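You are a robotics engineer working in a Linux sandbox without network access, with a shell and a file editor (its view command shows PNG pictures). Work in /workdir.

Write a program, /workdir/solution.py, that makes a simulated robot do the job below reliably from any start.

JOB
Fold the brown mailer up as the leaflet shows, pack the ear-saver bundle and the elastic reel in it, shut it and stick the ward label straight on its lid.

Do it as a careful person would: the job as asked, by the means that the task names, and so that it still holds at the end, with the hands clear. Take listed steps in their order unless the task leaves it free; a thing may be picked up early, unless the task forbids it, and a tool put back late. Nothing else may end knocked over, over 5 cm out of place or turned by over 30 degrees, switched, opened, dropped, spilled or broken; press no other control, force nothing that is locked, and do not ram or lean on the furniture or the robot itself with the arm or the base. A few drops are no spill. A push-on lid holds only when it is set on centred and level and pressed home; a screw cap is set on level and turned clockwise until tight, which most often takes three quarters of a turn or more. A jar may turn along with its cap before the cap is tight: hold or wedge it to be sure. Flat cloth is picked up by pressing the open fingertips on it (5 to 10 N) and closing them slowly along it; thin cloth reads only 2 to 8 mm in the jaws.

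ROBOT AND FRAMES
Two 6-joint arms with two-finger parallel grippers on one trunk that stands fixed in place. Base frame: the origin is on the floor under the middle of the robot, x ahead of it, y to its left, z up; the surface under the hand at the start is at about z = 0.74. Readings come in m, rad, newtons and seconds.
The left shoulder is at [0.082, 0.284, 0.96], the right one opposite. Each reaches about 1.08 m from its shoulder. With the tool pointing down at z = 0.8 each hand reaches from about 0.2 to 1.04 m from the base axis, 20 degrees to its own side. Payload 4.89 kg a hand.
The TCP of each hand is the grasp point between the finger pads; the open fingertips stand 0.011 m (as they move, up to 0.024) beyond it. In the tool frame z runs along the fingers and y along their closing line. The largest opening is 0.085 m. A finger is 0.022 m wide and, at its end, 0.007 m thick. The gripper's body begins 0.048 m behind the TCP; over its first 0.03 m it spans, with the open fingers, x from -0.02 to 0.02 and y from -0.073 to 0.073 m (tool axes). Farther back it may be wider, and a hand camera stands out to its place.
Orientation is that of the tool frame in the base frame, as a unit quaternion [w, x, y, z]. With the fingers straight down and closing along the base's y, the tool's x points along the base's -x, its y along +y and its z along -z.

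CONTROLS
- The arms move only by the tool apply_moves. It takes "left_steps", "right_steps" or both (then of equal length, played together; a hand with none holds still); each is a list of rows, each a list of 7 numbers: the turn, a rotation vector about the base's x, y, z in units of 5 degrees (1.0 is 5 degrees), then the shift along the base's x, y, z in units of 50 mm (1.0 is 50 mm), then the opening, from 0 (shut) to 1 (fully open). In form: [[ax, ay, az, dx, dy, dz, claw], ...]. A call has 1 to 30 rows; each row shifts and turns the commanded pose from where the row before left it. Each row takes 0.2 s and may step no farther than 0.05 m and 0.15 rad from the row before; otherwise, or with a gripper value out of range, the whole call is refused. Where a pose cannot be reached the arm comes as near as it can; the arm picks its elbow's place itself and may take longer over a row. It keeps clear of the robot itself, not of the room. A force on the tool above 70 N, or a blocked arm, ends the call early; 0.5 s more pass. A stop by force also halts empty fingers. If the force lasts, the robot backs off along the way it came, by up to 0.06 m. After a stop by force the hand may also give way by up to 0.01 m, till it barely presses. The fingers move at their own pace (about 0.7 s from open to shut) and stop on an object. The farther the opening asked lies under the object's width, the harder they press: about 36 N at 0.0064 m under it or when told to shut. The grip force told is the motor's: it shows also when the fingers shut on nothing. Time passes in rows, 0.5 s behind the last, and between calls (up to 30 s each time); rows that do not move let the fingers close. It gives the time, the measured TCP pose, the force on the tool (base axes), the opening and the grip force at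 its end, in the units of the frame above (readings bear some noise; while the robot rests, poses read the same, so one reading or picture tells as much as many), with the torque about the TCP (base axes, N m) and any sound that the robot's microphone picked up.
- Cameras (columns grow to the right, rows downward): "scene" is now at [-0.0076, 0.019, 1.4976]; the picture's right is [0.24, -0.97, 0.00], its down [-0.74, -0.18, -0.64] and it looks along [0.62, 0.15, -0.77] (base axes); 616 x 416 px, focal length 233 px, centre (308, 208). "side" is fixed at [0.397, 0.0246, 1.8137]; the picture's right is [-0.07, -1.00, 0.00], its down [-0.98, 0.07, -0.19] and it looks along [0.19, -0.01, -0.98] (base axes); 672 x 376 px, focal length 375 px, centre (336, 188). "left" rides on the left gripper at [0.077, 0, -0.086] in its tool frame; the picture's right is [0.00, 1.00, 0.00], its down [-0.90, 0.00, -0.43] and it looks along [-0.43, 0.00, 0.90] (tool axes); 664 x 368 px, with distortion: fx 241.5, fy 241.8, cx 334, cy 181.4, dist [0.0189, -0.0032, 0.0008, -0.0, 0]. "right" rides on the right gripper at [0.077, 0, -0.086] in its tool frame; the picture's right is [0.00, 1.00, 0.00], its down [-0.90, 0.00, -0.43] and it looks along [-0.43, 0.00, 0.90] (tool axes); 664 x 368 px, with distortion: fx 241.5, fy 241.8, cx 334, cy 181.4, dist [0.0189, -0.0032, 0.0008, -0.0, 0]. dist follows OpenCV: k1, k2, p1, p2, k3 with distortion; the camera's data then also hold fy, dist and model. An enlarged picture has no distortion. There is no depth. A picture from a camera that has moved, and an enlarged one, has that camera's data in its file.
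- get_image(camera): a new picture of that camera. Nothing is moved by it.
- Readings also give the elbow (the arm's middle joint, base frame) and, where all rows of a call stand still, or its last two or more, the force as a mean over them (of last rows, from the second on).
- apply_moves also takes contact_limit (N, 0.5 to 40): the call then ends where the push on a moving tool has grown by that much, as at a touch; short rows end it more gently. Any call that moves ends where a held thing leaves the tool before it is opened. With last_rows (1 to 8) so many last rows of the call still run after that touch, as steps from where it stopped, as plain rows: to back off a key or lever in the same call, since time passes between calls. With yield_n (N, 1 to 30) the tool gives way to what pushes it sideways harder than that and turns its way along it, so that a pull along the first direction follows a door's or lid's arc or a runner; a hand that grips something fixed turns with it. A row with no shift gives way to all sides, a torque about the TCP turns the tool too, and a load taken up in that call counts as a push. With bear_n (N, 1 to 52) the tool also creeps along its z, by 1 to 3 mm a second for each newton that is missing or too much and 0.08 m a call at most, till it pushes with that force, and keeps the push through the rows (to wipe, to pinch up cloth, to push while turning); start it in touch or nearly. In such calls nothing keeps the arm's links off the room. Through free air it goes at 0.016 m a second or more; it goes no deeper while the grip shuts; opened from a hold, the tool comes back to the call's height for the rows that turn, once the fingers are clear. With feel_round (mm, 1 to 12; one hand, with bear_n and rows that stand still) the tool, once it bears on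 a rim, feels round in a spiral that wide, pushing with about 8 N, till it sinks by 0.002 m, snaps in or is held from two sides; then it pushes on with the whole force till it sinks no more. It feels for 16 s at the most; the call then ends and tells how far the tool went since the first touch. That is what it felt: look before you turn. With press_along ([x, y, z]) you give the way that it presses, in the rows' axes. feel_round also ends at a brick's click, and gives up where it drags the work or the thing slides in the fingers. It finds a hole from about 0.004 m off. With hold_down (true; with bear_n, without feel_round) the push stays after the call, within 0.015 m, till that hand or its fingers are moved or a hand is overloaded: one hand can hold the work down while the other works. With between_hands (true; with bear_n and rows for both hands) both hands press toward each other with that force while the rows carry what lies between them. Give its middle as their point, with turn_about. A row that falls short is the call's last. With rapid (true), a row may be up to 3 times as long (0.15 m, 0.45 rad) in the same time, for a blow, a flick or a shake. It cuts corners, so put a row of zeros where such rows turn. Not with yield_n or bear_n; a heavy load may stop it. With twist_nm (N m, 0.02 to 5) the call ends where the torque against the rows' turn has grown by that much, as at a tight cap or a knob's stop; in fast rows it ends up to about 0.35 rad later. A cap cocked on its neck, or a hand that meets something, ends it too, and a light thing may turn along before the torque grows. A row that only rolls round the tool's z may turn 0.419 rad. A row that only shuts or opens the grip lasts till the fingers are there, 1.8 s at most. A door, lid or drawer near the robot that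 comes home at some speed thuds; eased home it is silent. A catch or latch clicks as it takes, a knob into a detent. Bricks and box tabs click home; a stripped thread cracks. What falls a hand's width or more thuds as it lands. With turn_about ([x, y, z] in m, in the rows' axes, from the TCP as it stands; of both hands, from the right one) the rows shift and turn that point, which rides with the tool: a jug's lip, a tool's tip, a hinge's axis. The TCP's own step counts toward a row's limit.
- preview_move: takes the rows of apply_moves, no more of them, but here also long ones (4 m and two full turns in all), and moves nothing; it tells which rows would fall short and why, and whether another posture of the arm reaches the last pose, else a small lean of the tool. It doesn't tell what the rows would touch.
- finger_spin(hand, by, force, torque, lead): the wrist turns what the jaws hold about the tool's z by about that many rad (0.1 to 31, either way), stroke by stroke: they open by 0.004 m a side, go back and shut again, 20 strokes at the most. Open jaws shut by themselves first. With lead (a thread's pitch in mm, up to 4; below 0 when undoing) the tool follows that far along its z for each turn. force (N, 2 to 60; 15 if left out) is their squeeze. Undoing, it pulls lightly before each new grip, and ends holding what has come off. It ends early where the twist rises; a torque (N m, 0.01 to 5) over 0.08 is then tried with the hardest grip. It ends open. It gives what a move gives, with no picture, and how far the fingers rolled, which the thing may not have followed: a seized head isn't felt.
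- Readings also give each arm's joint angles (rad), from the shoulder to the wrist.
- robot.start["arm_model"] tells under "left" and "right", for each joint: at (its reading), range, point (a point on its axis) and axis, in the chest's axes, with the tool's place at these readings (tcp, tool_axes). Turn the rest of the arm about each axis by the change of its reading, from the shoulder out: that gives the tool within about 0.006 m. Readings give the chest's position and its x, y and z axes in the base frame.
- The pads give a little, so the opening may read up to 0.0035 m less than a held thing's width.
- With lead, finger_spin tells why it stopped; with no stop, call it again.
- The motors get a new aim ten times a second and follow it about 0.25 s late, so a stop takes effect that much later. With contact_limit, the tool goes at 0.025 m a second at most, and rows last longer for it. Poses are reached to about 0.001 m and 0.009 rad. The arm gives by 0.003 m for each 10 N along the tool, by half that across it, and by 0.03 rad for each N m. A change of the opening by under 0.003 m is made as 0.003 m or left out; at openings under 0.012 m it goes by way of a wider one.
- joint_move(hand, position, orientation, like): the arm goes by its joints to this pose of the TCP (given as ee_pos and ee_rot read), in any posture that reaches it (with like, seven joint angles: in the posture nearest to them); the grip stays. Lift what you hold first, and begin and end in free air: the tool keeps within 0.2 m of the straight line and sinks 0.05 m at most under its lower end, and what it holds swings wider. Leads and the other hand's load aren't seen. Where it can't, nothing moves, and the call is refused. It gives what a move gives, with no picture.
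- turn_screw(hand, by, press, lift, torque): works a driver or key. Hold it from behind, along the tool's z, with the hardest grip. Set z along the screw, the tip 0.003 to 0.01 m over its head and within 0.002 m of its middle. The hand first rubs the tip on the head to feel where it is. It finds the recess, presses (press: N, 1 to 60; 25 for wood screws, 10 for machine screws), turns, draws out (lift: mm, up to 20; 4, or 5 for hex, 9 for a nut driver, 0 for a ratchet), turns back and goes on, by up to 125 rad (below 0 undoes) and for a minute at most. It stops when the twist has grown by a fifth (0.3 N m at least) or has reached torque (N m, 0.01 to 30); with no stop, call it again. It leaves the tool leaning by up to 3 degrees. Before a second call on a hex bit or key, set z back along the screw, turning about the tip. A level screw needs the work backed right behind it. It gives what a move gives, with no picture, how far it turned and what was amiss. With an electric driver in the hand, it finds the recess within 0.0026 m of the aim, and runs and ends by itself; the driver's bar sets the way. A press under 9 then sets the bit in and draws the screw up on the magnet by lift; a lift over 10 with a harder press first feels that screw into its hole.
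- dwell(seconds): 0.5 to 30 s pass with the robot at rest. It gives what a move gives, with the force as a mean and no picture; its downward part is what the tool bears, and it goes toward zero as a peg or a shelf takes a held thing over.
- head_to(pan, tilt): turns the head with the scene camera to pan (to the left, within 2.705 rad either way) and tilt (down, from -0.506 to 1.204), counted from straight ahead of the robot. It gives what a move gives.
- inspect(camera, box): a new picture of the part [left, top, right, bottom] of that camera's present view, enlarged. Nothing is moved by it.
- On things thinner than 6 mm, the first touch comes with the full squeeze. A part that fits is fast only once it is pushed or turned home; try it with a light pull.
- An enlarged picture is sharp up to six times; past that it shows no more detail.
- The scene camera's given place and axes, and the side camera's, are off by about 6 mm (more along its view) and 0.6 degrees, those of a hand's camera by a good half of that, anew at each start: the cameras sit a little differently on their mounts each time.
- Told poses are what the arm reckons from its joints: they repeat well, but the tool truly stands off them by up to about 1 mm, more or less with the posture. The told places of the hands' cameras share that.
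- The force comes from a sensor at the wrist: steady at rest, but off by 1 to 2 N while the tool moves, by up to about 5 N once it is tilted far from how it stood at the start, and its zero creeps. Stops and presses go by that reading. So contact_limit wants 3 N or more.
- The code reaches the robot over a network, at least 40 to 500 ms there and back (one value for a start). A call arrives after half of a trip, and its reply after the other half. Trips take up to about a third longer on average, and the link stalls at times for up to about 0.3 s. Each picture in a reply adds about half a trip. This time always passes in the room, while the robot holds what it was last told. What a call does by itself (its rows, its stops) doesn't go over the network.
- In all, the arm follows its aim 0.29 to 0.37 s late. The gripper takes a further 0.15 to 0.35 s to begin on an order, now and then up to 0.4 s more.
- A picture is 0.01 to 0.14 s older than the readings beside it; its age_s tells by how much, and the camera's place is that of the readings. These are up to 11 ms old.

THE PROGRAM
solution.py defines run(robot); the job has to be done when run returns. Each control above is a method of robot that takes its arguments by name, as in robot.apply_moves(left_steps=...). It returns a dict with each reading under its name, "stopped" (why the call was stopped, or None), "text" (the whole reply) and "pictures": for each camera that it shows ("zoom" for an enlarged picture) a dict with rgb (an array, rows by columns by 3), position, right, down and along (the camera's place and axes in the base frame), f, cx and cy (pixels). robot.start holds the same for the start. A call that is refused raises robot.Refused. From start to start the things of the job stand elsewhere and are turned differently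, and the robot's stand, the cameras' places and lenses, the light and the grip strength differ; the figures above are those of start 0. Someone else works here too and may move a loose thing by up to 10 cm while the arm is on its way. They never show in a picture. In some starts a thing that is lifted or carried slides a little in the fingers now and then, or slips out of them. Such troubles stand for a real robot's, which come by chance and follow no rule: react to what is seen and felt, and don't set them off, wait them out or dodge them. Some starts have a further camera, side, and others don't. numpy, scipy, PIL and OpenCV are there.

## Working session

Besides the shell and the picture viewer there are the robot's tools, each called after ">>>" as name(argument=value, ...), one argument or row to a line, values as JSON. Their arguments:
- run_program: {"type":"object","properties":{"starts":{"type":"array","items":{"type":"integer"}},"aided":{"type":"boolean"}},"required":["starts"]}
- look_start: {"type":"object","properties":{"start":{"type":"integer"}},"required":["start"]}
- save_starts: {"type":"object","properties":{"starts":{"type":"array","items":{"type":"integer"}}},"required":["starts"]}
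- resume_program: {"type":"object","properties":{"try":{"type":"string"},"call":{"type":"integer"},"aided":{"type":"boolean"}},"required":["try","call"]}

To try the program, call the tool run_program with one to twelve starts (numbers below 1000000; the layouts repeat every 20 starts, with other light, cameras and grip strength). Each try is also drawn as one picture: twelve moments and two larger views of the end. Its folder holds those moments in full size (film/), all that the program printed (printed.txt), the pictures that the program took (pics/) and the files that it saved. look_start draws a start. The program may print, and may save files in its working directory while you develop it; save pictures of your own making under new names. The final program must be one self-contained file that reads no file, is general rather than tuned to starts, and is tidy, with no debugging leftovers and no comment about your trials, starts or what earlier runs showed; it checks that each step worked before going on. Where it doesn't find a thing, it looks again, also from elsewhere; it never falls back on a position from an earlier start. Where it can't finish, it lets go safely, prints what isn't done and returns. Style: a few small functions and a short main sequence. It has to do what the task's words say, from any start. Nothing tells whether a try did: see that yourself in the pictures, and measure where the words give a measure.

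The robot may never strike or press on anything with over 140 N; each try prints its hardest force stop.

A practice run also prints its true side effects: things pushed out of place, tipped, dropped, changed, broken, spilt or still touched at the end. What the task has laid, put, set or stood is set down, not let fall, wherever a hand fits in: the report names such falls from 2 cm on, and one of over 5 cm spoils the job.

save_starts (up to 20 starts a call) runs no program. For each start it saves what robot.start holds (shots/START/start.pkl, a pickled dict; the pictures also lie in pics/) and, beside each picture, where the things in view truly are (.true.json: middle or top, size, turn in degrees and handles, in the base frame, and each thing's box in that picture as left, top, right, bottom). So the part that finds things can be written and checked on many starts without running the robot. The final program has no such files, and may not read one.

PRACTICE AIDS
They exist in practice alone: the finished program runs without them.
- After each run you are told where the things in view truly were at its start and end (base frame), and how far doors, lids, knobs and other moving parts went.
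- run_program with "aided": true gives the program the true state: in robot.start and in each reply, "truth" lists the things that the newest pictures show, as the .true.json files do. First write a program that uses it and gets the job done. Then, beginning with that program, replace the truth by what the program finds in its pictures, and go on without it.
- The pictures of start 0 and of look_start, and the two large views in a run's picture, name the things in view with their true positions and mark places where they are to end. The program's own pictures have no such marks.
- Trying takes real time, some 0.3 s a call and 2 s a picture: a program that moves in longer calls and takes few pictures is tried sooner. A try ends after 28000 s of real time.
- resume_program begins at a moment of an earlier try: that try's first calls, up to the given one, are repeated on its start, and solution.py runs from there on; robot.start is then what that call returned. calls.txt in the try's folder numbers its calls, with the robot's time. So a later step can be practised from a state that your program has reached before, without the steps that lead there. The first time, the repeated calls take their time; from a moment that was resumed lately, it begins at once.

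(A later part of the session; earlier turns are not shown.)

```bash
/workdir/dev/lq | cut -c1-220
```

```text
066_start220 |0:7 
  #13 STOP in row 4 (left hand): the force on the tool passed its limit at 70 d 
  #23 STOP in row 7 (left hand): the force on the tool passed its limit at 70 d 
  #33 STOP in row 6 (left hand): the force on the tool passed its limit at 70 d d d d d d  [569 77 -42] 1 sup13,Lroom11 |1:134 
  #155 meas [571 27 -76] q0.49 err[0.3 0.3 0.3] 
  #166 meas [600 -9 -80] q0.46 err[1.0 2.2 1.2] 
  #177 meas [589 18 -81] q0.45 err[1.2 2.2 1.0] 
  #188 meas [600 -4 -78] q0.46 err[0.5 2.5 0.5] 
  #199 meas [569 42 -80] q0.47 err[1.0 2.0 0.4] 
  #210 meas [599 2 -77] q0.46 err[1.2 1.1 0.8] 
  #221 meas [569 27 -79] q0.46 err[0.9 2.8 0.8]  [569 27 -79] -1 Lroom15 c2 c2 |2:295  [567 23 -80] (-1,(1,1,24),-1) |3:332 |4:372 
  #374 find feeder [7 1 -1]err[0.4 -5.1 1.1] 
  #374 label [-1.2 3.4 -1.0] 
  #385 label [0.4 3.2 -2.0] 
  #407 label [0.5 -0.6 -0.3] |5:408
066_start226 |0:7 d 
  #17 meas [450 -289 265] q0.55 err[3.7 -4.7 0.4] d 
  #27 meas [438 -277 262] q0.49 err[3.0 -4.1 0.7] d d 
  #49 find reel [-206 95 -263]err[-0.5 -7.3 -0.0] 
  #51 find reel [-199 97 -265]err[6.2 -5.2 0.0] 
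  #53 find reel [-206 95 -263]err[-0.2 -7.2 -0.0] 
  #55 find reel [-199 97 -265]err[6.3 -4.8 -0.0] 
  #57 find reel [-206 94 -263]err[-0.4 -7.4 -0.0] 
  #59 find reel [-199 97 -264]err[6.2 -4.9 -0.0] 
  #61 find reel [-206 95 -264]err[-0.2 -7.3 -0.0] 
  #63 find reel [-199 97 -263]err[6.4 -5.0 -0.0] 
  #65 find reel [-206 94 -264]err[-0.2 -7.4 0.0] 
  #67 find reel [-199 97 -262]err[6.2 -5.0 -0.0] 
  #69 find reel [-206 94 -266]err[-0.1 -7.6 0.0] 
  #71 find reel [-200 97 -262]err[6.0 -5.0 -0.0] 
  #71 FAIL Failed('the reel could not be picked up') @ fold_walls make_room clear_away pick 
  #72 end err[4.0 -3.5 0.9] 
  #74 NOTE let go: the reel could not be picked up
066_start233 |0:7 
  #21 carried bundle [635 -71 180] 
  #35 carried reel [273 -69 0] d d d  [402 -246 261] -1 Larm12,Rnear8 |1:136  [403 -345 259] 1 
  #176 STOP in row 2 (right hand): the force on the tool passed its limit at 70 c2 
  #178 NOTE let go: an arm did not get there: stopped in row 2 (right hand): the force on the tool passed its limit at 70 N (the readings are from after the stop); the commanded pose is now the measured one c2 |2:225 
  #239 carried bundle [353 -133 60]  [551 -131 244] (-1,(1,-1,35),-1) 
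  #254 find bundle [67 -177 -184]err[-20.0 1.3 0.0] 
  #256 find bundle [73 -177 -184]err[-14.2 1.3 0.5] 
  #302 FAIL Failed('the bundle is not at its place in the box') @ pack pack_item 
  #303 end liw=86 rwt=86 err[-0.2 1.7 -0.3] 
  #305 NOTE let go: the bundle is not at its place in the box
066_start301 |0:7 d d  [633 -133 314] 1 sup13,Lroom4 |1:74  [630 -182 301] -1 Lroom9 c2 c2 |2:160  [632 -147 300] (-1,(1,1,24),-1) |3:207 |4:247 
  #249 label [-1.7 3.2 -0.9] 
  #260 label [0.7 2.1 -1.0] 
  #282 label [2.0 -0.8 -1.2] |5:283
066_start303 |0:7 
  #21 carried bundle [616 -22 180] 
  #24 find reel [-263 254 -284]err[-0.5 -5.3 0.0] 
  #36 find reel [205 159 -286]err[-5.3 0.6 -0.0] 
  #36 carried reel [530 -564 120] d d d  [376 -197 267] -1 Rnear7,Rroom9 |1:135  [383 -264 271] 1 c2 c2 |2:218 
  #232 carried bundle [316 -63 30]  [526 -104 248] (-1,(1,-1,24),-1) |3:280 |4:319 
  #321 label [2.4 3.4 1.1] 
  #333 label [-3.6 4.0 0.3] 
  #355 label [-2.1 -1.0 -0.5] |5:356
066_start305 |0:7 d  [573 3 261] -1 Lroom11 |1:64  [642 -120 285] -1 c2 c2 |2:152  [638 -124 284] (-1,(1,1,24),-1) |3:189 |4:229 
  #231 label [-0.0 4.2 -0.5] 
  #242 label [5.3 7.3 -8.5] 
  #264 FAIL Failed('the mailer does not look as it should') @ stick_label measure 
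  #265 end llw=103 l=56 rlw=103 tf=20 err[-44.6 43.4 0.6] 
  #267 NOTE let go: the mailer does not look as it should
066_start307 |0:7 d d d d d d d  [612 -8 -120] -1 |1:124  [647 -39 -83] -1 c2 c2 |2:207  [647 -41 -83] (-1,(1,1,24),-1) |3:244 |4:283 
  #285 find feeder [6 -6 3]err[-0.3 -4.6 1.2] 
  #285 label [-1.7 2.8 -1.1] 
  #296 label [0.5 3.4 -0.6] 
  #318 label [2.3 -0.7 -0.6] |5:319
066_start308 |0:7 d d d  [608 73 248] -1 Rroom14 |1:84 
  #98 carried bundle [515 405 210]  [627 51 272] -1 c2 c2 |2:185  [629 48 272] (-1,(1,-1,24),-1) 
  #189 find bundle [-315 -157 -239]err[4.4 1.5 2.8] |3:226 |4:266 
  #268 label [2.7 3.9 1.4] 
  #279 label [-4.2 2.1 0.3] 
  #301 label [1.1 -0.3 -0.4] |5:302
066_start309 |0:7 
  #10 meas [735 10 303] q0.56 err[-4.6 1.2 0.2] d 
  #17 meas [683 -23 281] q0.57 err[-5.0 2.0 -0.1] d  [664 13 245] -1 |1:74  [626 -11 305] 1 Lnear12,Lroom9,Rfar3 c2 c2 |2:188  [639 -5 298] (-1,(1,1,24),-1) |3:242 |4:282 
  #284 label [-0.7 3.6 -0.7] 
  #295 label [2.8 4.0 -1.6] 
  #317 label [0.5 0.2 0.2] |5:318
066_start311 |0:7 
  #21 carried bundle [642 -1 180] 
  #35 carried reel [660 -76 150] d d d d  [392 -183 262] -1 |1:122  [416 -194 273] 1 c2 c2 |2:205  [439 -91 251] (-1,(1,1,24),-1) Rnear13 |3:252 |4:292 
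  #297 label [-1.3 3.1 -0.9] 
  #310 label [1.2 2.8 0.1] 
  #332 label [1.6 0.9 -1.0] |5:333
066_start42 |0:7 
  #10 meas [611 -35 25] q0.74 err[-4.9 2.9 -0.3] d d  [587 -53 -14] 1 Larm12,Rroll14 |1:75  [537 -35 -89] -1 c2 c2 |2:159  [539 -38 -89] (-1,(1,1,24),-1) |3:196 |4:235 
  #237 label [-1.0 3.7 -0.7] 
  #248 label [1.0 3.2 0.3] 
  #270 label [1.7 1.1 -0.4] |5:271
066_start64 |0:7 d  [584 131 253] -1 |1:64  [651 8 286] -1 Rroom10 c2 c2 |2:198  [648 4 285] (-1,(1,1,24),-1) |3:235 |4:275 
  #277 label [-0.8 3.7 -0.6] 
  #288 label [2.3 4.0 -2.6] 
  #310 label [1.3 -0.5 -0.3] |5:311
```

```bash
cd /workdir; ls; wc -l dev/p*.py dev/w.py; cat dev/mkd; cat dev/lq
```

```text
__pycache__
dev
pics
runs
shots
solution.py
start0
  254 dev/p0_base.py
  305 dev/p1_view.py
  489 dev/p2_moves.py
  202 dev/p3_plan.py
  319 dev/p4_bench.py
  226 dev/p5_job.py
   83 dev/w.py
 1878 total
#!/bin/bash
# dev build: all parts + wrapper; extra python lines as args
cd /workdir/dev; cat p0_base.py p1_view.py p2_moves.py p3_plan.py p4_bench.py p5_job.py w.py > ../solution.py; for l in "$@"; do echo "$l" >> ../solution.py; done; python -m py_compile ../solution.py
#!/usr/bin/env python3
import sys,glob,re,os
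R='/workdir/runs/'; n=int(sys.argv[1]) if len(sys.argv)>1 else max(int(d[:3]) for d in os.listdir(R) if d[:3].isdigit())
for d in sorted(glob.glob(R+'%03d_*'%n)):
    out=[]; dr=0
    for l in open(d+'/log.txt'):
        L=l; l=' '.join(l.split()); e=re.search(r'err\[(\S+) (\S+) (\S+)\]',l); q=re.search(r' q(\d\.\d+)',l)
        big=e and (max(abs(float(e[1])),abs(float(e[2])))>4.5 or abs(float(e[3]))>2.5) and out
        if '  drag ' in L: out.append('d'); continue
        if l.startswith('=='): out.append('|%s:%s'%(l.split()[1],l.split()[3])); last=l; continue
        if 'heard' in l: out.append('c%d'%l.count('click') if 'click' in l else l); continue
        if 'left the tool' in l: continue
        if ' room ' in l: out.append(l.split('room',1)[1].replace(', ',',')); continue
        if re.search('FAIL|STOP|NOT SEEN|carried|label|end |NOTE',l) or (any(o[0]=='|' for o in out) and (big or (q and float(q[1])<0.5))): out.append('\n  '+l[:230])
    print(os.path.basename(d),*out)
```

```bash
cd /workdir/dev; cat p5_job.py
```

```text
# ---------------------------------------------------------------- the job

def let_go(arms):
    """Opens both hands a little and lifts them clear."""
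    for hand in NAME:
        arms.settle(hand)
        pose = arms.aim(hand)
        pose = pose.by(width=min(85, pose.width + 20))
        try:
            arms.fly(hand, [pose, pose, pose.by(*-50 * pose.R[:, 2]).above(240)], 20)
        except (Failed, arms.robot.Refused):
            print(f'The {NAME[hand]} hand could not be lifted clear.')


@contextmanager
def recovering(bench):
    """If what is done in here fails, the hands let go and come back to look at the mailer."""
    try:
        yield
    except Failed:
        let_go(bench.arms)
        bench.watch()


def fold_walls(bench):
    """Stands the front and the back wall up."""
    arms = bench.arms
    hand = bench.make_room(wall_moves, (RIGHT, LEFT))
    bench.calibrate()
    for _ in range(4):
        with recovering(bench):
            fold_front(arms, hand)
        bench.folds.update(front=65, back=28)
        bench.measure([hand], 'front', 'back')
        if bench.folds['front'] > 45 and bench.folds['back'] > 6:
            break
    else:
        raise Failed('the front wall did not come up')
    for _ in range(3):
        with recovering(bench):
            fold_back(arms, -hand)
        bench.folds.update({'back': 90, ('back ear', LEFT): -35, ('back ear', RIGHT): -35})
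        bench.measure(NAME, 'front', 'back', 'lid')
        if bench.folds['back'] > 76:
            return
    raise Failed('the back wall does not stay up')


def fold_side(bench, hand, hold, lift):
    """Folds one side's ears in and rolls its wall over them, while the other hand holds the box."""
    arms, clicks = bench.arms, bench.arms.clicks
    for _ in range(3):
        with recovering(bench):
            bench.folds['front'] = 90
            bench.measure([hand], 'back')
            if bench.folds.get(('outer wall', hand), 0) < 25:
                fold_ears(arms, hand)
                bench.folds.update({('front ear', hand): 80, ('back ear', hand): 80})
                bench.measure([hand], 'back')
            raise_side(arms, hand, lift)
            roll_side(arms, hand)
            if arms.clicks == clicks:
                raise Failed('no click')
            break
        bench.measure(NAME, 'front', ('outer wall', hand))
        hold(arms, -hand)
        if arms.clicks > clicks:
            break
    else:
        raise Failed(f'the {NAME[hand]} side wall did not click home')
    bench.folds.update({(panel, hand): 90 for panel in ('front ear', 'back ear', 'outer wall', 'wall top', 'inner wall')})


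def fold_sides(bench):
    """Folds both side walls. The box is held by its front wall for the first, and by the first for the second."""
    arms = bench.arms
    first = bench.make_room(side_moves, (LEFT, RIGHT))
    bench.measure(NAME, 'front', 'back')
    pinch_front(arms, -first)
    fold_side(bench, first, pinch_front, 45)
    pinch_side(arms, first)
    unpinch(arms, -first)
    fold_side(bench, -first, pinch_side, 30)
    withdraw(arms, -first)
    unpinch(arms, first)
    bench.folds.update(front=90, back=90)
    bench.measure(NAME, 'lid', 'tuck')


def ways_to_peel(bench):
    """The hands, corners and pitches with which the label can best be peeled off, each with the distances
    from the ground that its arm then needs."""
    room, feeder = bench.room, bench.places['feeder']
    rehearsals = {way: Rehearsal(bench.arms.shoulder, {way[0]: before_feeder(way[1])}, lambda a: peel_label(a, *way))
                  for way in product(NAME, (RIGHT, LEFT), (24, 35, 45))}
    worths = {way: min(10, rehearsal.leeway(room, feeder, ['feeder', *ITEMS, *MAILER])[0]) - way[2] / 3
              for way, rehearsal in rehearsals.items()}
    return {way: room.distance_from(rehearsals[way].low_parts(feeder, 70)) for way in worths
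            if worths[way] >= max(worths.values())}


def pack(bench):
    """Brings the box to where it can be packed, shut and labelled, and lays the items in it."""
    def clear_of_peeling(option, places):
        return bench.room.look_up(peels[option[1]], carried(places, outline([SHUT_BOX]))).min(1)

    peels = ways_to_peel(bench)
    packer = LEFT if bench.in_frame(bench.places['bundle'])[0] < 0 else RIGHT
    bench.closer, bench.peel, _ = bench.make_room(closing_moves, list(product(NAME, peels, [packer])), clear_of_peeling, 85)
    for item in ITEMS:
        pack_item(bench, item, packer)


def carry_to_box(bench, hand, item):
    """Brings an item over the open box from the side, over the lid's top only if the lid is in the way."""
    over = packing_pose(item, hand, PACKED[item]).above(100).by(y=-12)
    beside, near = (over.by(x=hand * x, y=-37 - over.tip[1]) for x in (250, 120))
    way = np.linspace(bench.arms.aim(hand).tip, beside.tip, 30)
    height = 260 if (np.abs(way[:, :2] - (0, 70)) < (245, 100)).all(1).any() else 110
    bench.travel({hand: beside}, height, lambda arms: arms.fly(hand, [near, over]))
    bench.arms.fly(hand, [near, over], 30)


def pack_item(bench, item, hand):
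    """Lays an item at its place in the box, clear of where the wings and the tuck flap will go."""
    arms = bench.arms
    for _ in range(5):
        place = bench.in_frame(bench.places[item])
        if (np.abs(place[:2]) < (100, 55)).all():
            take_in_box(arms, hand, item, place)
        else:
            hand = bench.pick(item)
            carry_to_box(bench, hand, item)
        pose = packing_pose(item, hand, PACKED[item])
        if bench.holds(hand, item):
            set_down(arms, hand, pose)
        arms.fly(hand, [pose.above(110, 85).by(y=-15)])
        seen = bench.find_in_box(item, hand)
        withdraw(arms, hand)
        if not seen:
            bench.seek(item)
        bench.watch()
        bench.measure(NAME)
        off = bench.in_frame(bench.places[item]) - PACKED[item]
        if (np.abs([*off[:2], wrap(off[2], 180)]) <= PLAY[item]).all():
            bench.room.things.pop(item, None)
            return
    raise Failed(f'the {item} is not at its place in the box')


def shut(bench):
    """Folds wings and tuck flap and shuts the lid with them inside."""
    arms, hand = bench.arms, bench.closer
    fold_wings(arms, hand)
    bench.folds.update({('wing', h): 103 for h in NAME})
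    fold_tuck(arms, hand)
    bench.folds.update(tuck=110, lid=4)
    bench.measure([-hand], 'lid', 'tuck')
    shut_lid(arms, hand)
    press_lid_home(arms, hand)
    bench.folds.update(tuck=90, lid=90)
    bench.measure(NAME, 'lid')
    if bench.folds['lid'] < 85:
        raise Failed('the lid does not stay shut')


def fetch_label(bench):
    """Peels the label off its feeder and holds it over the lid."""
    arms, (hand, side, _), box = bench.arms, bench.peel, bench.arms.frame
    for _ in range(4):
        arms.frame = Frame(*bench.places['feeder'])
        bench.travel({hand: before_feeder(side)}, 200, lambda a: peel_label(a, *bench.peel), ['feeder'])
        views = bench.look(hand)
        if not bench.find('feeder', views, arms.frame.place, 250):
            raise Failed('the label feeder is not to be seen')
        if (np.abs(bench.in_frame(bench.places['feeder'])[:2]) < 10).all():
            break
    arms.frame = Frame(*bench.places['feeder'])
    off = fit_label(views, arms.frame, LABEL_ON_FEEDER)
    if off is None:
        raise Failed('there is no label on the feeder')
    arms.frame = Frame(*arms.frame.to_base((*off[:2], 0))[:2], arms.frame.yaw + off[2])
    peel_label(arms, *bench.peel)
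    arms.frame = box
    bench.travel({hand: over_lid(side, 55), -hand: watch(-hand)}, 170)


def stick_label(bench):
    """Sticks the label straight on the lid."""
    arms, (hand, side, _) = bench.arms, bench.peel
    for _ in range(3):
        fetch_label(bench)
        bench.measure([-hand])
        arms.travel({-hand: over_label(-hand)}, 180)
        arms.fly(hand, [over_lid(side, 55)])
        off = fit_label(bench.look(-hand), arms.frame, LABEL_ON_LID + (0, 5.5, 56), 30)
        if off is not None:
            break
        withdraw(arms, -hand)
    else:
        raise Failed('the label does not come off the feeder')
    lay_label(arms, hand, side, off)
    press_label(arms, -hand)
    views = bench.look(-hand)
    withdraw(arms, -hand)
    bench.measure(NAME, 'lid')
    off = fit_label(views, arms.frame, LABEL_ON_LID)
    if off is None or abs(off[2]) > 5:
        raise Failed('the label does not lie straight on the lid')


STAGES = [('finding the things', Bench.survey), ('folding front and back wall', fold_walls),
          ('folding the side walls', fold_sides), ('packing', pack), ('shutting the lid', shut),
          ('sticking the label on', stick_label)]


def run(robot):
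    bench = Bench(Arms(robot))
    for number, (_, stage) in enumerate(STAGES):
        try:
            stage(bench)
        except (Failed, robot.Refused) as trouble:
            let_go(bench.arms)
            print(f'Stopped: {trouble}. Not done:', ', '.join(name for name, _ in STAGES[number:]) + '.')
            return
    print('The mailer is folded, packed, shut and labelled.')
```

```bash
cd /workdir/dev; cat p4_bench.py
```

```text
# ---------------------------------------------------------------- the bench: what lies where

class Bench:
    """Keeps track of the mailer and the things round it, and moves them to make room."""

    def __init__(self, arms):
        self.arms, self.room = arms, None
        self.mount_errors = {h: np.zeros(6) for h in NAME}
        self.folds, self.places = {}, {}
        self.middle = np.mean([arms.aim(h).tip[1] for h in NAME])
        self.closer = self.peel = None

    def look(self, *hands):
        """New pictures from these hands' cameras, with the robot's own parts left out."""
        views, arms = [], self.arms
        for hand in hands:
            view = View(arms.robot.get_image(camera=NAME[hand])['pictures'][NAME[hand]], hand, self.mount_errors[hand])
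            view.hide_fingers(arms.measured(hand))
            for h in NAME:
                arm, first = posture(h, arms.shoulder[h], *arms.measured(h)[:2]), 10 * (h == hand)
                view.hide_balls(arm.balls[first:], arm.radii[first:])
            views.append(view)
        return views

    def find(self, name, views, around, radius):
        """Looks for a thing on the table, and notes where it is. Returns whether it was seen."""
        thing = THINGS[name]
        thing = thing._replace(least_score=thing.least_score * np.interp(radius, (170, 400), (0.8, 1)))
        grid = level_grid(around, radius, 3, TABLE + thing.level)
        allowed = self.room.look_up(self.room.support, grid) > -20
        allowed &= np.any([np.linalg.norm(grid - shoulder, axis=-1) < 1100 for shoulder in self.arms.shoulder.values()], axis=0)
        if name in self.places:
            allowed &= self.room.look_up(self.room.things['tall'][1], grid) > -20
        place = locate(views, thing, grid, allowed)
        if place is not None:
            self.places[name] = facing_label(views, place) if name == 'feeder' else place
            self.room.put(name, standing(thing.solids, place))
        return place is not None

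    def find_in_box(self, item, hand):
        """Looks for an item from a hand that stands over the box. Returns whether it was seen."""
        views, frame = self.look(hand), self.arms.frame
        if item == 'reel':
            place = reel_in_box(views[0], frame)
        else:
            grid = level_grid(frame.origin, 150, 3, TABLE + 13)
            place = locate(views, THINGS[item], grid, (np.abs(frame.from_base(grid)) < 48).all(-1))
        if place is not None:
            self.places[item] = place
        return place is not None

    def overviews(self):
        """Yields pictures of the table from high above, from one place after another."""
        arms, aside = self.arms, np.sign(self.middle + 200)
        for y in self.middle + aside * np.array([0, -200, 120]):
            views = []
            for x, z, tilt in ((400, 470, 0), (500, 490, -25)):
                poses = {h: tip_at((x, y - h * 270, TABLE + z), lean(tilt), -X, 85) for h in NAME}
                arms.travel({h: arms.frame.pose_from_base(poses[h]) for h in NAME}, 400)
                views += self.look(*NAME)
            yield views

    def survey(self):
        """Finds the blank, the things and the free table."""
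        views = []
        for more in self.overviews():
            views, self.places = views + more, {}
            place = locate(views, BLANK, level_grid((600, self.middle), 800, 5, TABLE))
            if place is None:
                continue
            place = self.fit_mounts(views, place)
            self.room = Room(views, standing(BLANK.solids, place))
            if all(self.find(name, views, place, 700) for name in THINGS):
                known = {name: standing(THINGS[name].solids, self.places[name]) for name in THINGS}
                self.room = Room(views, sum(known.values(), standing(BLANK.solids, place)))
                self.arms.frame = Frame(*place)
                for name, solids in known.items():
                    self.room.put(name, solids)
                return
        raise Failed('not all things were found')

    def seek(self, name):
        """Looks all over the table for a thing that is not where it was."""
        for views in self.overviews():
            if any(self.find(name, some, self.arms.frame.place, 700) for some in [views] + [[view] for view in views]):
                return
        raise Failed(f'the {name} is not to be seen')

    def fit_mounts(self, views, place):
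        """Finds how the cameras sit on their mounts, from pictures of the flat blank. Returns its place."""
        def shape(numbers):
            self.mount_errors = {LEFT: numbers[3:9], RIGHT: numbers[9:]}
            for view in views:
                view.correct(self.mount_errors[view.hand])
            return standing(BLANK.solids, numbers)

        numbers, _ = fit(views, 'brown', shape, [*place] + [0] * 12, [10, 10, 3] + [3, 3, 3, 0.4, 0.4, 0.4] * 2, (10, 6, 4, 3))
        shape(numbers)
        return numbers[:3]

    def calibrate(self):
        """Fits the cameras' mounts and the blank's place closely, from near by."""
        views = []
        for poses in calibration_poses():
            self.arms.fly_both({h: [pose] for h, pose in poses.items()})
            views += self.look(*NAME)
        place = sweep(views, 'brown', lambda n: standing(BLANK.solids, n), self.arms.frame.place, (100, 100, 25))
        self.arms.frame = Frame(*self.fit_mounts(views, place))

    def measure(self, hands, *creases):
        """Finds where the mailer lies and how far these creases are folded, from where the hands stand."""
        views = self.look(*hands)

        def shape(numbers):
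            return standing(mailer({**self.folds, **dict(zip(creases, numbers[3:]))}), numbers)

        guess, results = [*self.arms.frame.place, *(self.folds.get(c, 0) for c in creases)], []
        for spans in ((15, 15, 4), (50, 50, 15), (120, 120, 45)):
            start = sweep(views, 'brown', shape, guess, [*spans] + [80] * len(creases))
            results.append(fit(views, 'brown', shape, start, [8, 8, 3] + [10] * len(creases), (6, 4, 3)))
            if results[-1][1] > 0.7:
                break
        numbers, agreement = max(results, key=lambda result: result[1])
        if agreement < 0.35:
            raise Failed('the mailer does not look as it should')
        self.arms.frame = Frame(*numbers[:3])
        self.folds.update(zip(creases, numbers[3:]))
        if self.folds:
            self.room.put('box', standing([SHUT_BOX], numbers))
            self.room.put('lid', [solid for name, solid in zip(PANELS, shape(numbers)) if name in LID])
        return agreement

    def rehearse(self, start, moves=None):
        """Goes through moves from these poses, while the other hand stays where it is."""
        return Rehearsal(self.arms.shoulder, {h: start.get(h, self.arms.aim(h)) for h in NAME}, moves, self.arms.frame)

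    def leeway(self, start, moves=None, ignoring=()):
        return self.rehearse(start, moves).leeway(self.room, self.arms.frame.place, ignoring)[0]

    def aside(self, hand, part=1):
        """A pose this part of the way from where a hand is to high before its own shoulder."""
        arms = self.arms
        tip = arms.aim(hand).tip
        tip += part * (arms.frame.from_base(arms.shoulder[hand] + (320, 0, 180)) - tip)
        return tip_at(tip, Z, -X @ arms.frame.R, arms.aims[hand].width).above(240)

    def travel(self, goals, height, then=lambda arms: None, ignoring=()):
        """Takes the roomiest way to the goals. A hand that would hinder the other, then too, first stands aside."""
        def go(arms, away, higher, bend, step=45):
            if away:
                arms.travel({h: poses[away] for h, poses in asides.items()}, 240, 0, step)
            arms.travel(goals, height + higher, bend, step)

        def cost(away, higher, bend):
            rehearsal = self.rehearse({}, lambda arms: (go(arms, away, higher, bend), then(arms)))
            spare = np.r_[np.hstack(rehearsal.spares(self.room, self.arms.frame.place, ignoring))[0], rehearsal.hands_apart() - 35]
            return (np.maximum(0, 15 - spare) ** 2).sum() / 15 + 8 * away + higher / 10 + abs(bend) / 20

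        asides = {h: [self.aside(h, part) for part in np.linspace(0, 1, 4)] for h in NAME if -h in goals}
        ways = [(0, 0, 0)] if cost(0, 0, 0) < 5 else product(range(4), (0, 110), (0, 120, -120))
        least, way = min((cost(*way), way) for way in ways)
        go(self.arms, *way, 45 if least < 80 else 20)

    def make_room(self, moves, options, limit=lambda option, places: np.inf, margin=0):
        """Brings the mailer to where there is room for moves(arms, option), under a further limit and this margin
        from the items' middles. Returns the option to take."""
        def leeway(rehearsal, option, ignoring, places):
            points = carried(places, rim)[..., :2]
            gaps = [np.linalg.norm(points - self.places[item][:2], axis=-1).min(1) - margin for item in set(ITEMS) - set(ignoring)]
            support = self.room.look_up(self.room.support, carried(places, FLOOR)).min(1) + 5
            return reduce(np.minimum, [rehearsal.leeway(self.room, places, ignoring), limit(option, places), support, *gaps])

        def best(ignoring):
            slides = Slides(self.room, arms.frame, mailer(self.folds), ignoring)
            plans = [slides.best(partial(leeway, r, option, ignoring)) for r, option in zip(rehearsals, options)]
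            return max(zip(plans, rehearsals, options), key=lambda choice: choice[0].worth)

        arms, rim = self.arms, outline(mailer(self.folds))
        rehearsals = [Rehearsal(arms.shoulder, {h: watch(h) for h in NAME}, lambda a: moves(a, option)) for option in options]
        for attempt in range(16):
            plan, _, option = best(MAILER)
            if plan.worth < -12 and attempt < 6:
                other, rehearsal, _ = best(MAILER + ITEMS)
                if other.worth > plan.worth + 12 and self.clear_away(ITEMS, self.ground(other.way, rehearsal, margin)):
                    continue
            if len(plan.way) == 1:
                break
            if self.folds:
                self.watch()
                slide(arms, max(NAME, key=lambda h: self.leeway({}, lambda a: pinch_front(a, h), MAILER)), plan.way[1:])
            else:
                self.drag_to(plan.way[1])
            self.measure(NAME)
        if plan.leeway < -25:
            raise Failed('there is no room to work')
        self.watch()
        return option

    def watch(self):
        """Brings both hands to where they look at the mailer."""
        if any(np.linalg.norm(self.arms.aim(h).p - watch(h).p) > 12 for h in NAME):
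            self.travel({h: watch(h) for h in NAME}, 240 if self.folds else 220)

    def drag_to(self, goal):
        """One stroke that drags the flat blank toward a goal, in the surest way for which there is room."""
        arms = self.arms
        toward_robot = -X @ arms.frame.R

        def start(hold, hands):
            return at_spots(hold.looks, 220, hands, toward_robot, 85)

        def worth(hold, hands):
            support, *others = self.rehearse(start(hold, hands), lambda a: drag(a, hold, hands, toward_robot, goal)).spares(
                self.room, arms.frame.place)
            spare = np.hstack(others).min()
            return min(0, spare) + spare / 50 + min(0, support.min()) * (1.1 - hold.share) + 25 * hold.share

        hold, hands = max(product(HOLDS, permutations(NAME)), key=lambda way: worth(*way))
        self.travel(start(hold, hands), 220)
        self.measure(NAME)
        drag(arms, hold, hands, toward_robot, goal)
        arms.frame = Frame(*arms.frame.place + hold.share * (goal - arms.frame.place))

    def in_frame(self, place):
        return np.array([*self.arms.frame.from_base((*place[:2], TABLE))[:2], place[2] - self.arms.frame.yaw])

    def ways_to_grip(self, item, place):
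        turns = (0, 180) if item == 'bundle' else range(0, 360, 30)
        return [self.in_frame(place + (0, 0, angle)) for angle in turns]

    def best_grip(self, item, hands):
        """The grip on an item that leaves most room: that room, the hand and the item's place in the frame."""
        def leeway(hand, spot):
            pose = grip_pose(item, spot).by(z=15)
            spare = self.leeway({hand: pose.above(200), -hand: self.aside(-hand)}, lambda a: a.fly(hand, [pose]), [item])
            return min(40, spare) - abs(self.arms.roll(hand, pose)) / 20 - np.linalg.norm(self.arms.aim(hand).p - pose.p) / 30

        return max((leeway(h, spot), h, tuple(spot)) for h in hands for spot in self.ways_to_grip(item, self.places[item]))

    def pick(self, item, hands=NAME):
        """Picks an item up, looking again till it lies still under the fingers. Returns the hand."""
        arms, tight, height = self.arms, GRIPS[item][0] - SQUEEZE, 200
        for _ in range(12):
            seen = self.places[item]
            if item == 'bundle' and 'reel' in self.room.things:
                self.clear_away(['reel'], self.room.distance_from(standing([block(-15, 15, -38, 38, 0, 0)], seen)))
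            leeway, hand, spot = self.best_grip(item, hands)
            if leeway < -50:
                break
            pose, now = grip_pose(item, spot), arms.aim(hand)
            if np.linalg.norm(now.p[:2] - pose.p[:2]) > 25 or now.R[:, 0] @ pose.R[:, 0] < 0.8:
                height = max(height, 200)
                self.travel({hand: pose.above(height)}, 250, lambda a: a.fly(hand, [pose]), [item])
            else:
                arms.fly(hand, [pose.above(height)])
            if not self.find(item, self.look(hand), seen, 130 + height):
                if height > 300:
                    self.seek(item)
                height = 200 if height > 300 else 330
            elif height > 40 or np.linalg.norm(self.places[item][:2] - seen[:2]) > 6:
                height = 40
            else:
                pose = grip_pose(item, min(self.ways_to_grip(item, self.places[item]), key=lambda s: abs(wrap(s[2] - spot[2]))))
                if not arms.move(hand, [pose.above(34), pose], 5, contact_limit=6):
                    arms.move(hand, [pose.by(width=tight)] * 3)
                    arms.fly(hand, [pose.by(z=40, width=tight)], 15)
                    if self.holds(hand, item):
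                        del self.room.things[item]
                        return hand
                    arms.move(hand, [pose.by(z=12, width=tight), pose.by(z=12), pose.by(z=12)], 10)
                height = 200
        raise Failed(f'the {item} could not be picked up')

    def holds(self, hand, item):
        return 1.5 - SQUEEZE < self.arms.measured(hand).width - GRIPS[item][0] < 5.5

    def ground(self, way, rehearsal, margin):
        """The distances from the ground that the mailer needs on its way, and the hands at its end."""
        between = [place for a, b in zip(way, way[1:]) for place in np.linspace(a, b, 5)] + [way[-1]]
        needed = sum((standing(mailer(self.folds), place) for place in between), rehearsal.low_parts(way[-1]))
        beside = self.room.distance_from(standing(mailer(self.folds), way[-1]))
        return np.minimum(self.room.distance_from(needed), beside + 20 - margin)

    def clear_away(self, items, needed):
        """Moves those items that lie on needed ground to freer spots. Returns whether it moved any."""
        arms, room, moved = self.arms, self.room, False
        for item in items:
            place, points = self.places[item], outline(THINGS[item].solids)
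            now = room.look_up(needed, carried(place[None], points)).min()
            if now > 10:
                continue
            spots = np.mgrid[-600:601:20, -600:601:20, 0:360:30].reshape(3, -1).T + place * (1, 1, 0)
            lying = carried(spots, points)
            spare = np.min([room.clearance(lying, [item]), room.look_up(room.support, lying) - 8,
                            room.look_up(needed, lying)], axis=(0, 2))
            spots, spare = spots[spare > max(now + 20, 10)], spare[spare > max(now + 20, 10)]
            if not len(spots):
                continue
            reach = {h: Rehearsal(arms.shoulder, {h: grip_pose(item, (0, 0, 0))}).leeway(room, spots, [item]) for h in NAME}
            hands = [h for h in NAME if reach[h].max() > 10 and self.best_grip(item, [h])[0] > -15]
            if hands:
                hand = self.pick(item, hands)
                worth = np.minimum(np.minimum(spare, reach[hand]), 35) - np.linalg.norm((spots - place)[:, :2], axis=1) / 40
                self.carry(hand, item, spots[worth.argmax()])
                moved = True
        return moved

    def carry(self, hand, item, spot):
        """Sets the item that a hand holds down at a spot of the table, and sees where it has come to lie."""
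        arms = self.arms
        pose = grip_pose(item, self.in_frame(spot)).by(width=arms.aims[hand].width)
        self.travel({hand: pose.above(50)}, 200 if self.folds else 110)
        if self.holds(hand, item):
            set_down(arms, hand, pose)
        arms.fly(hand, [arms.aim(hand).above(240, 85)])
        if not self.find(item, self.look(hand), spot, 250):
            self.seek(item)
```

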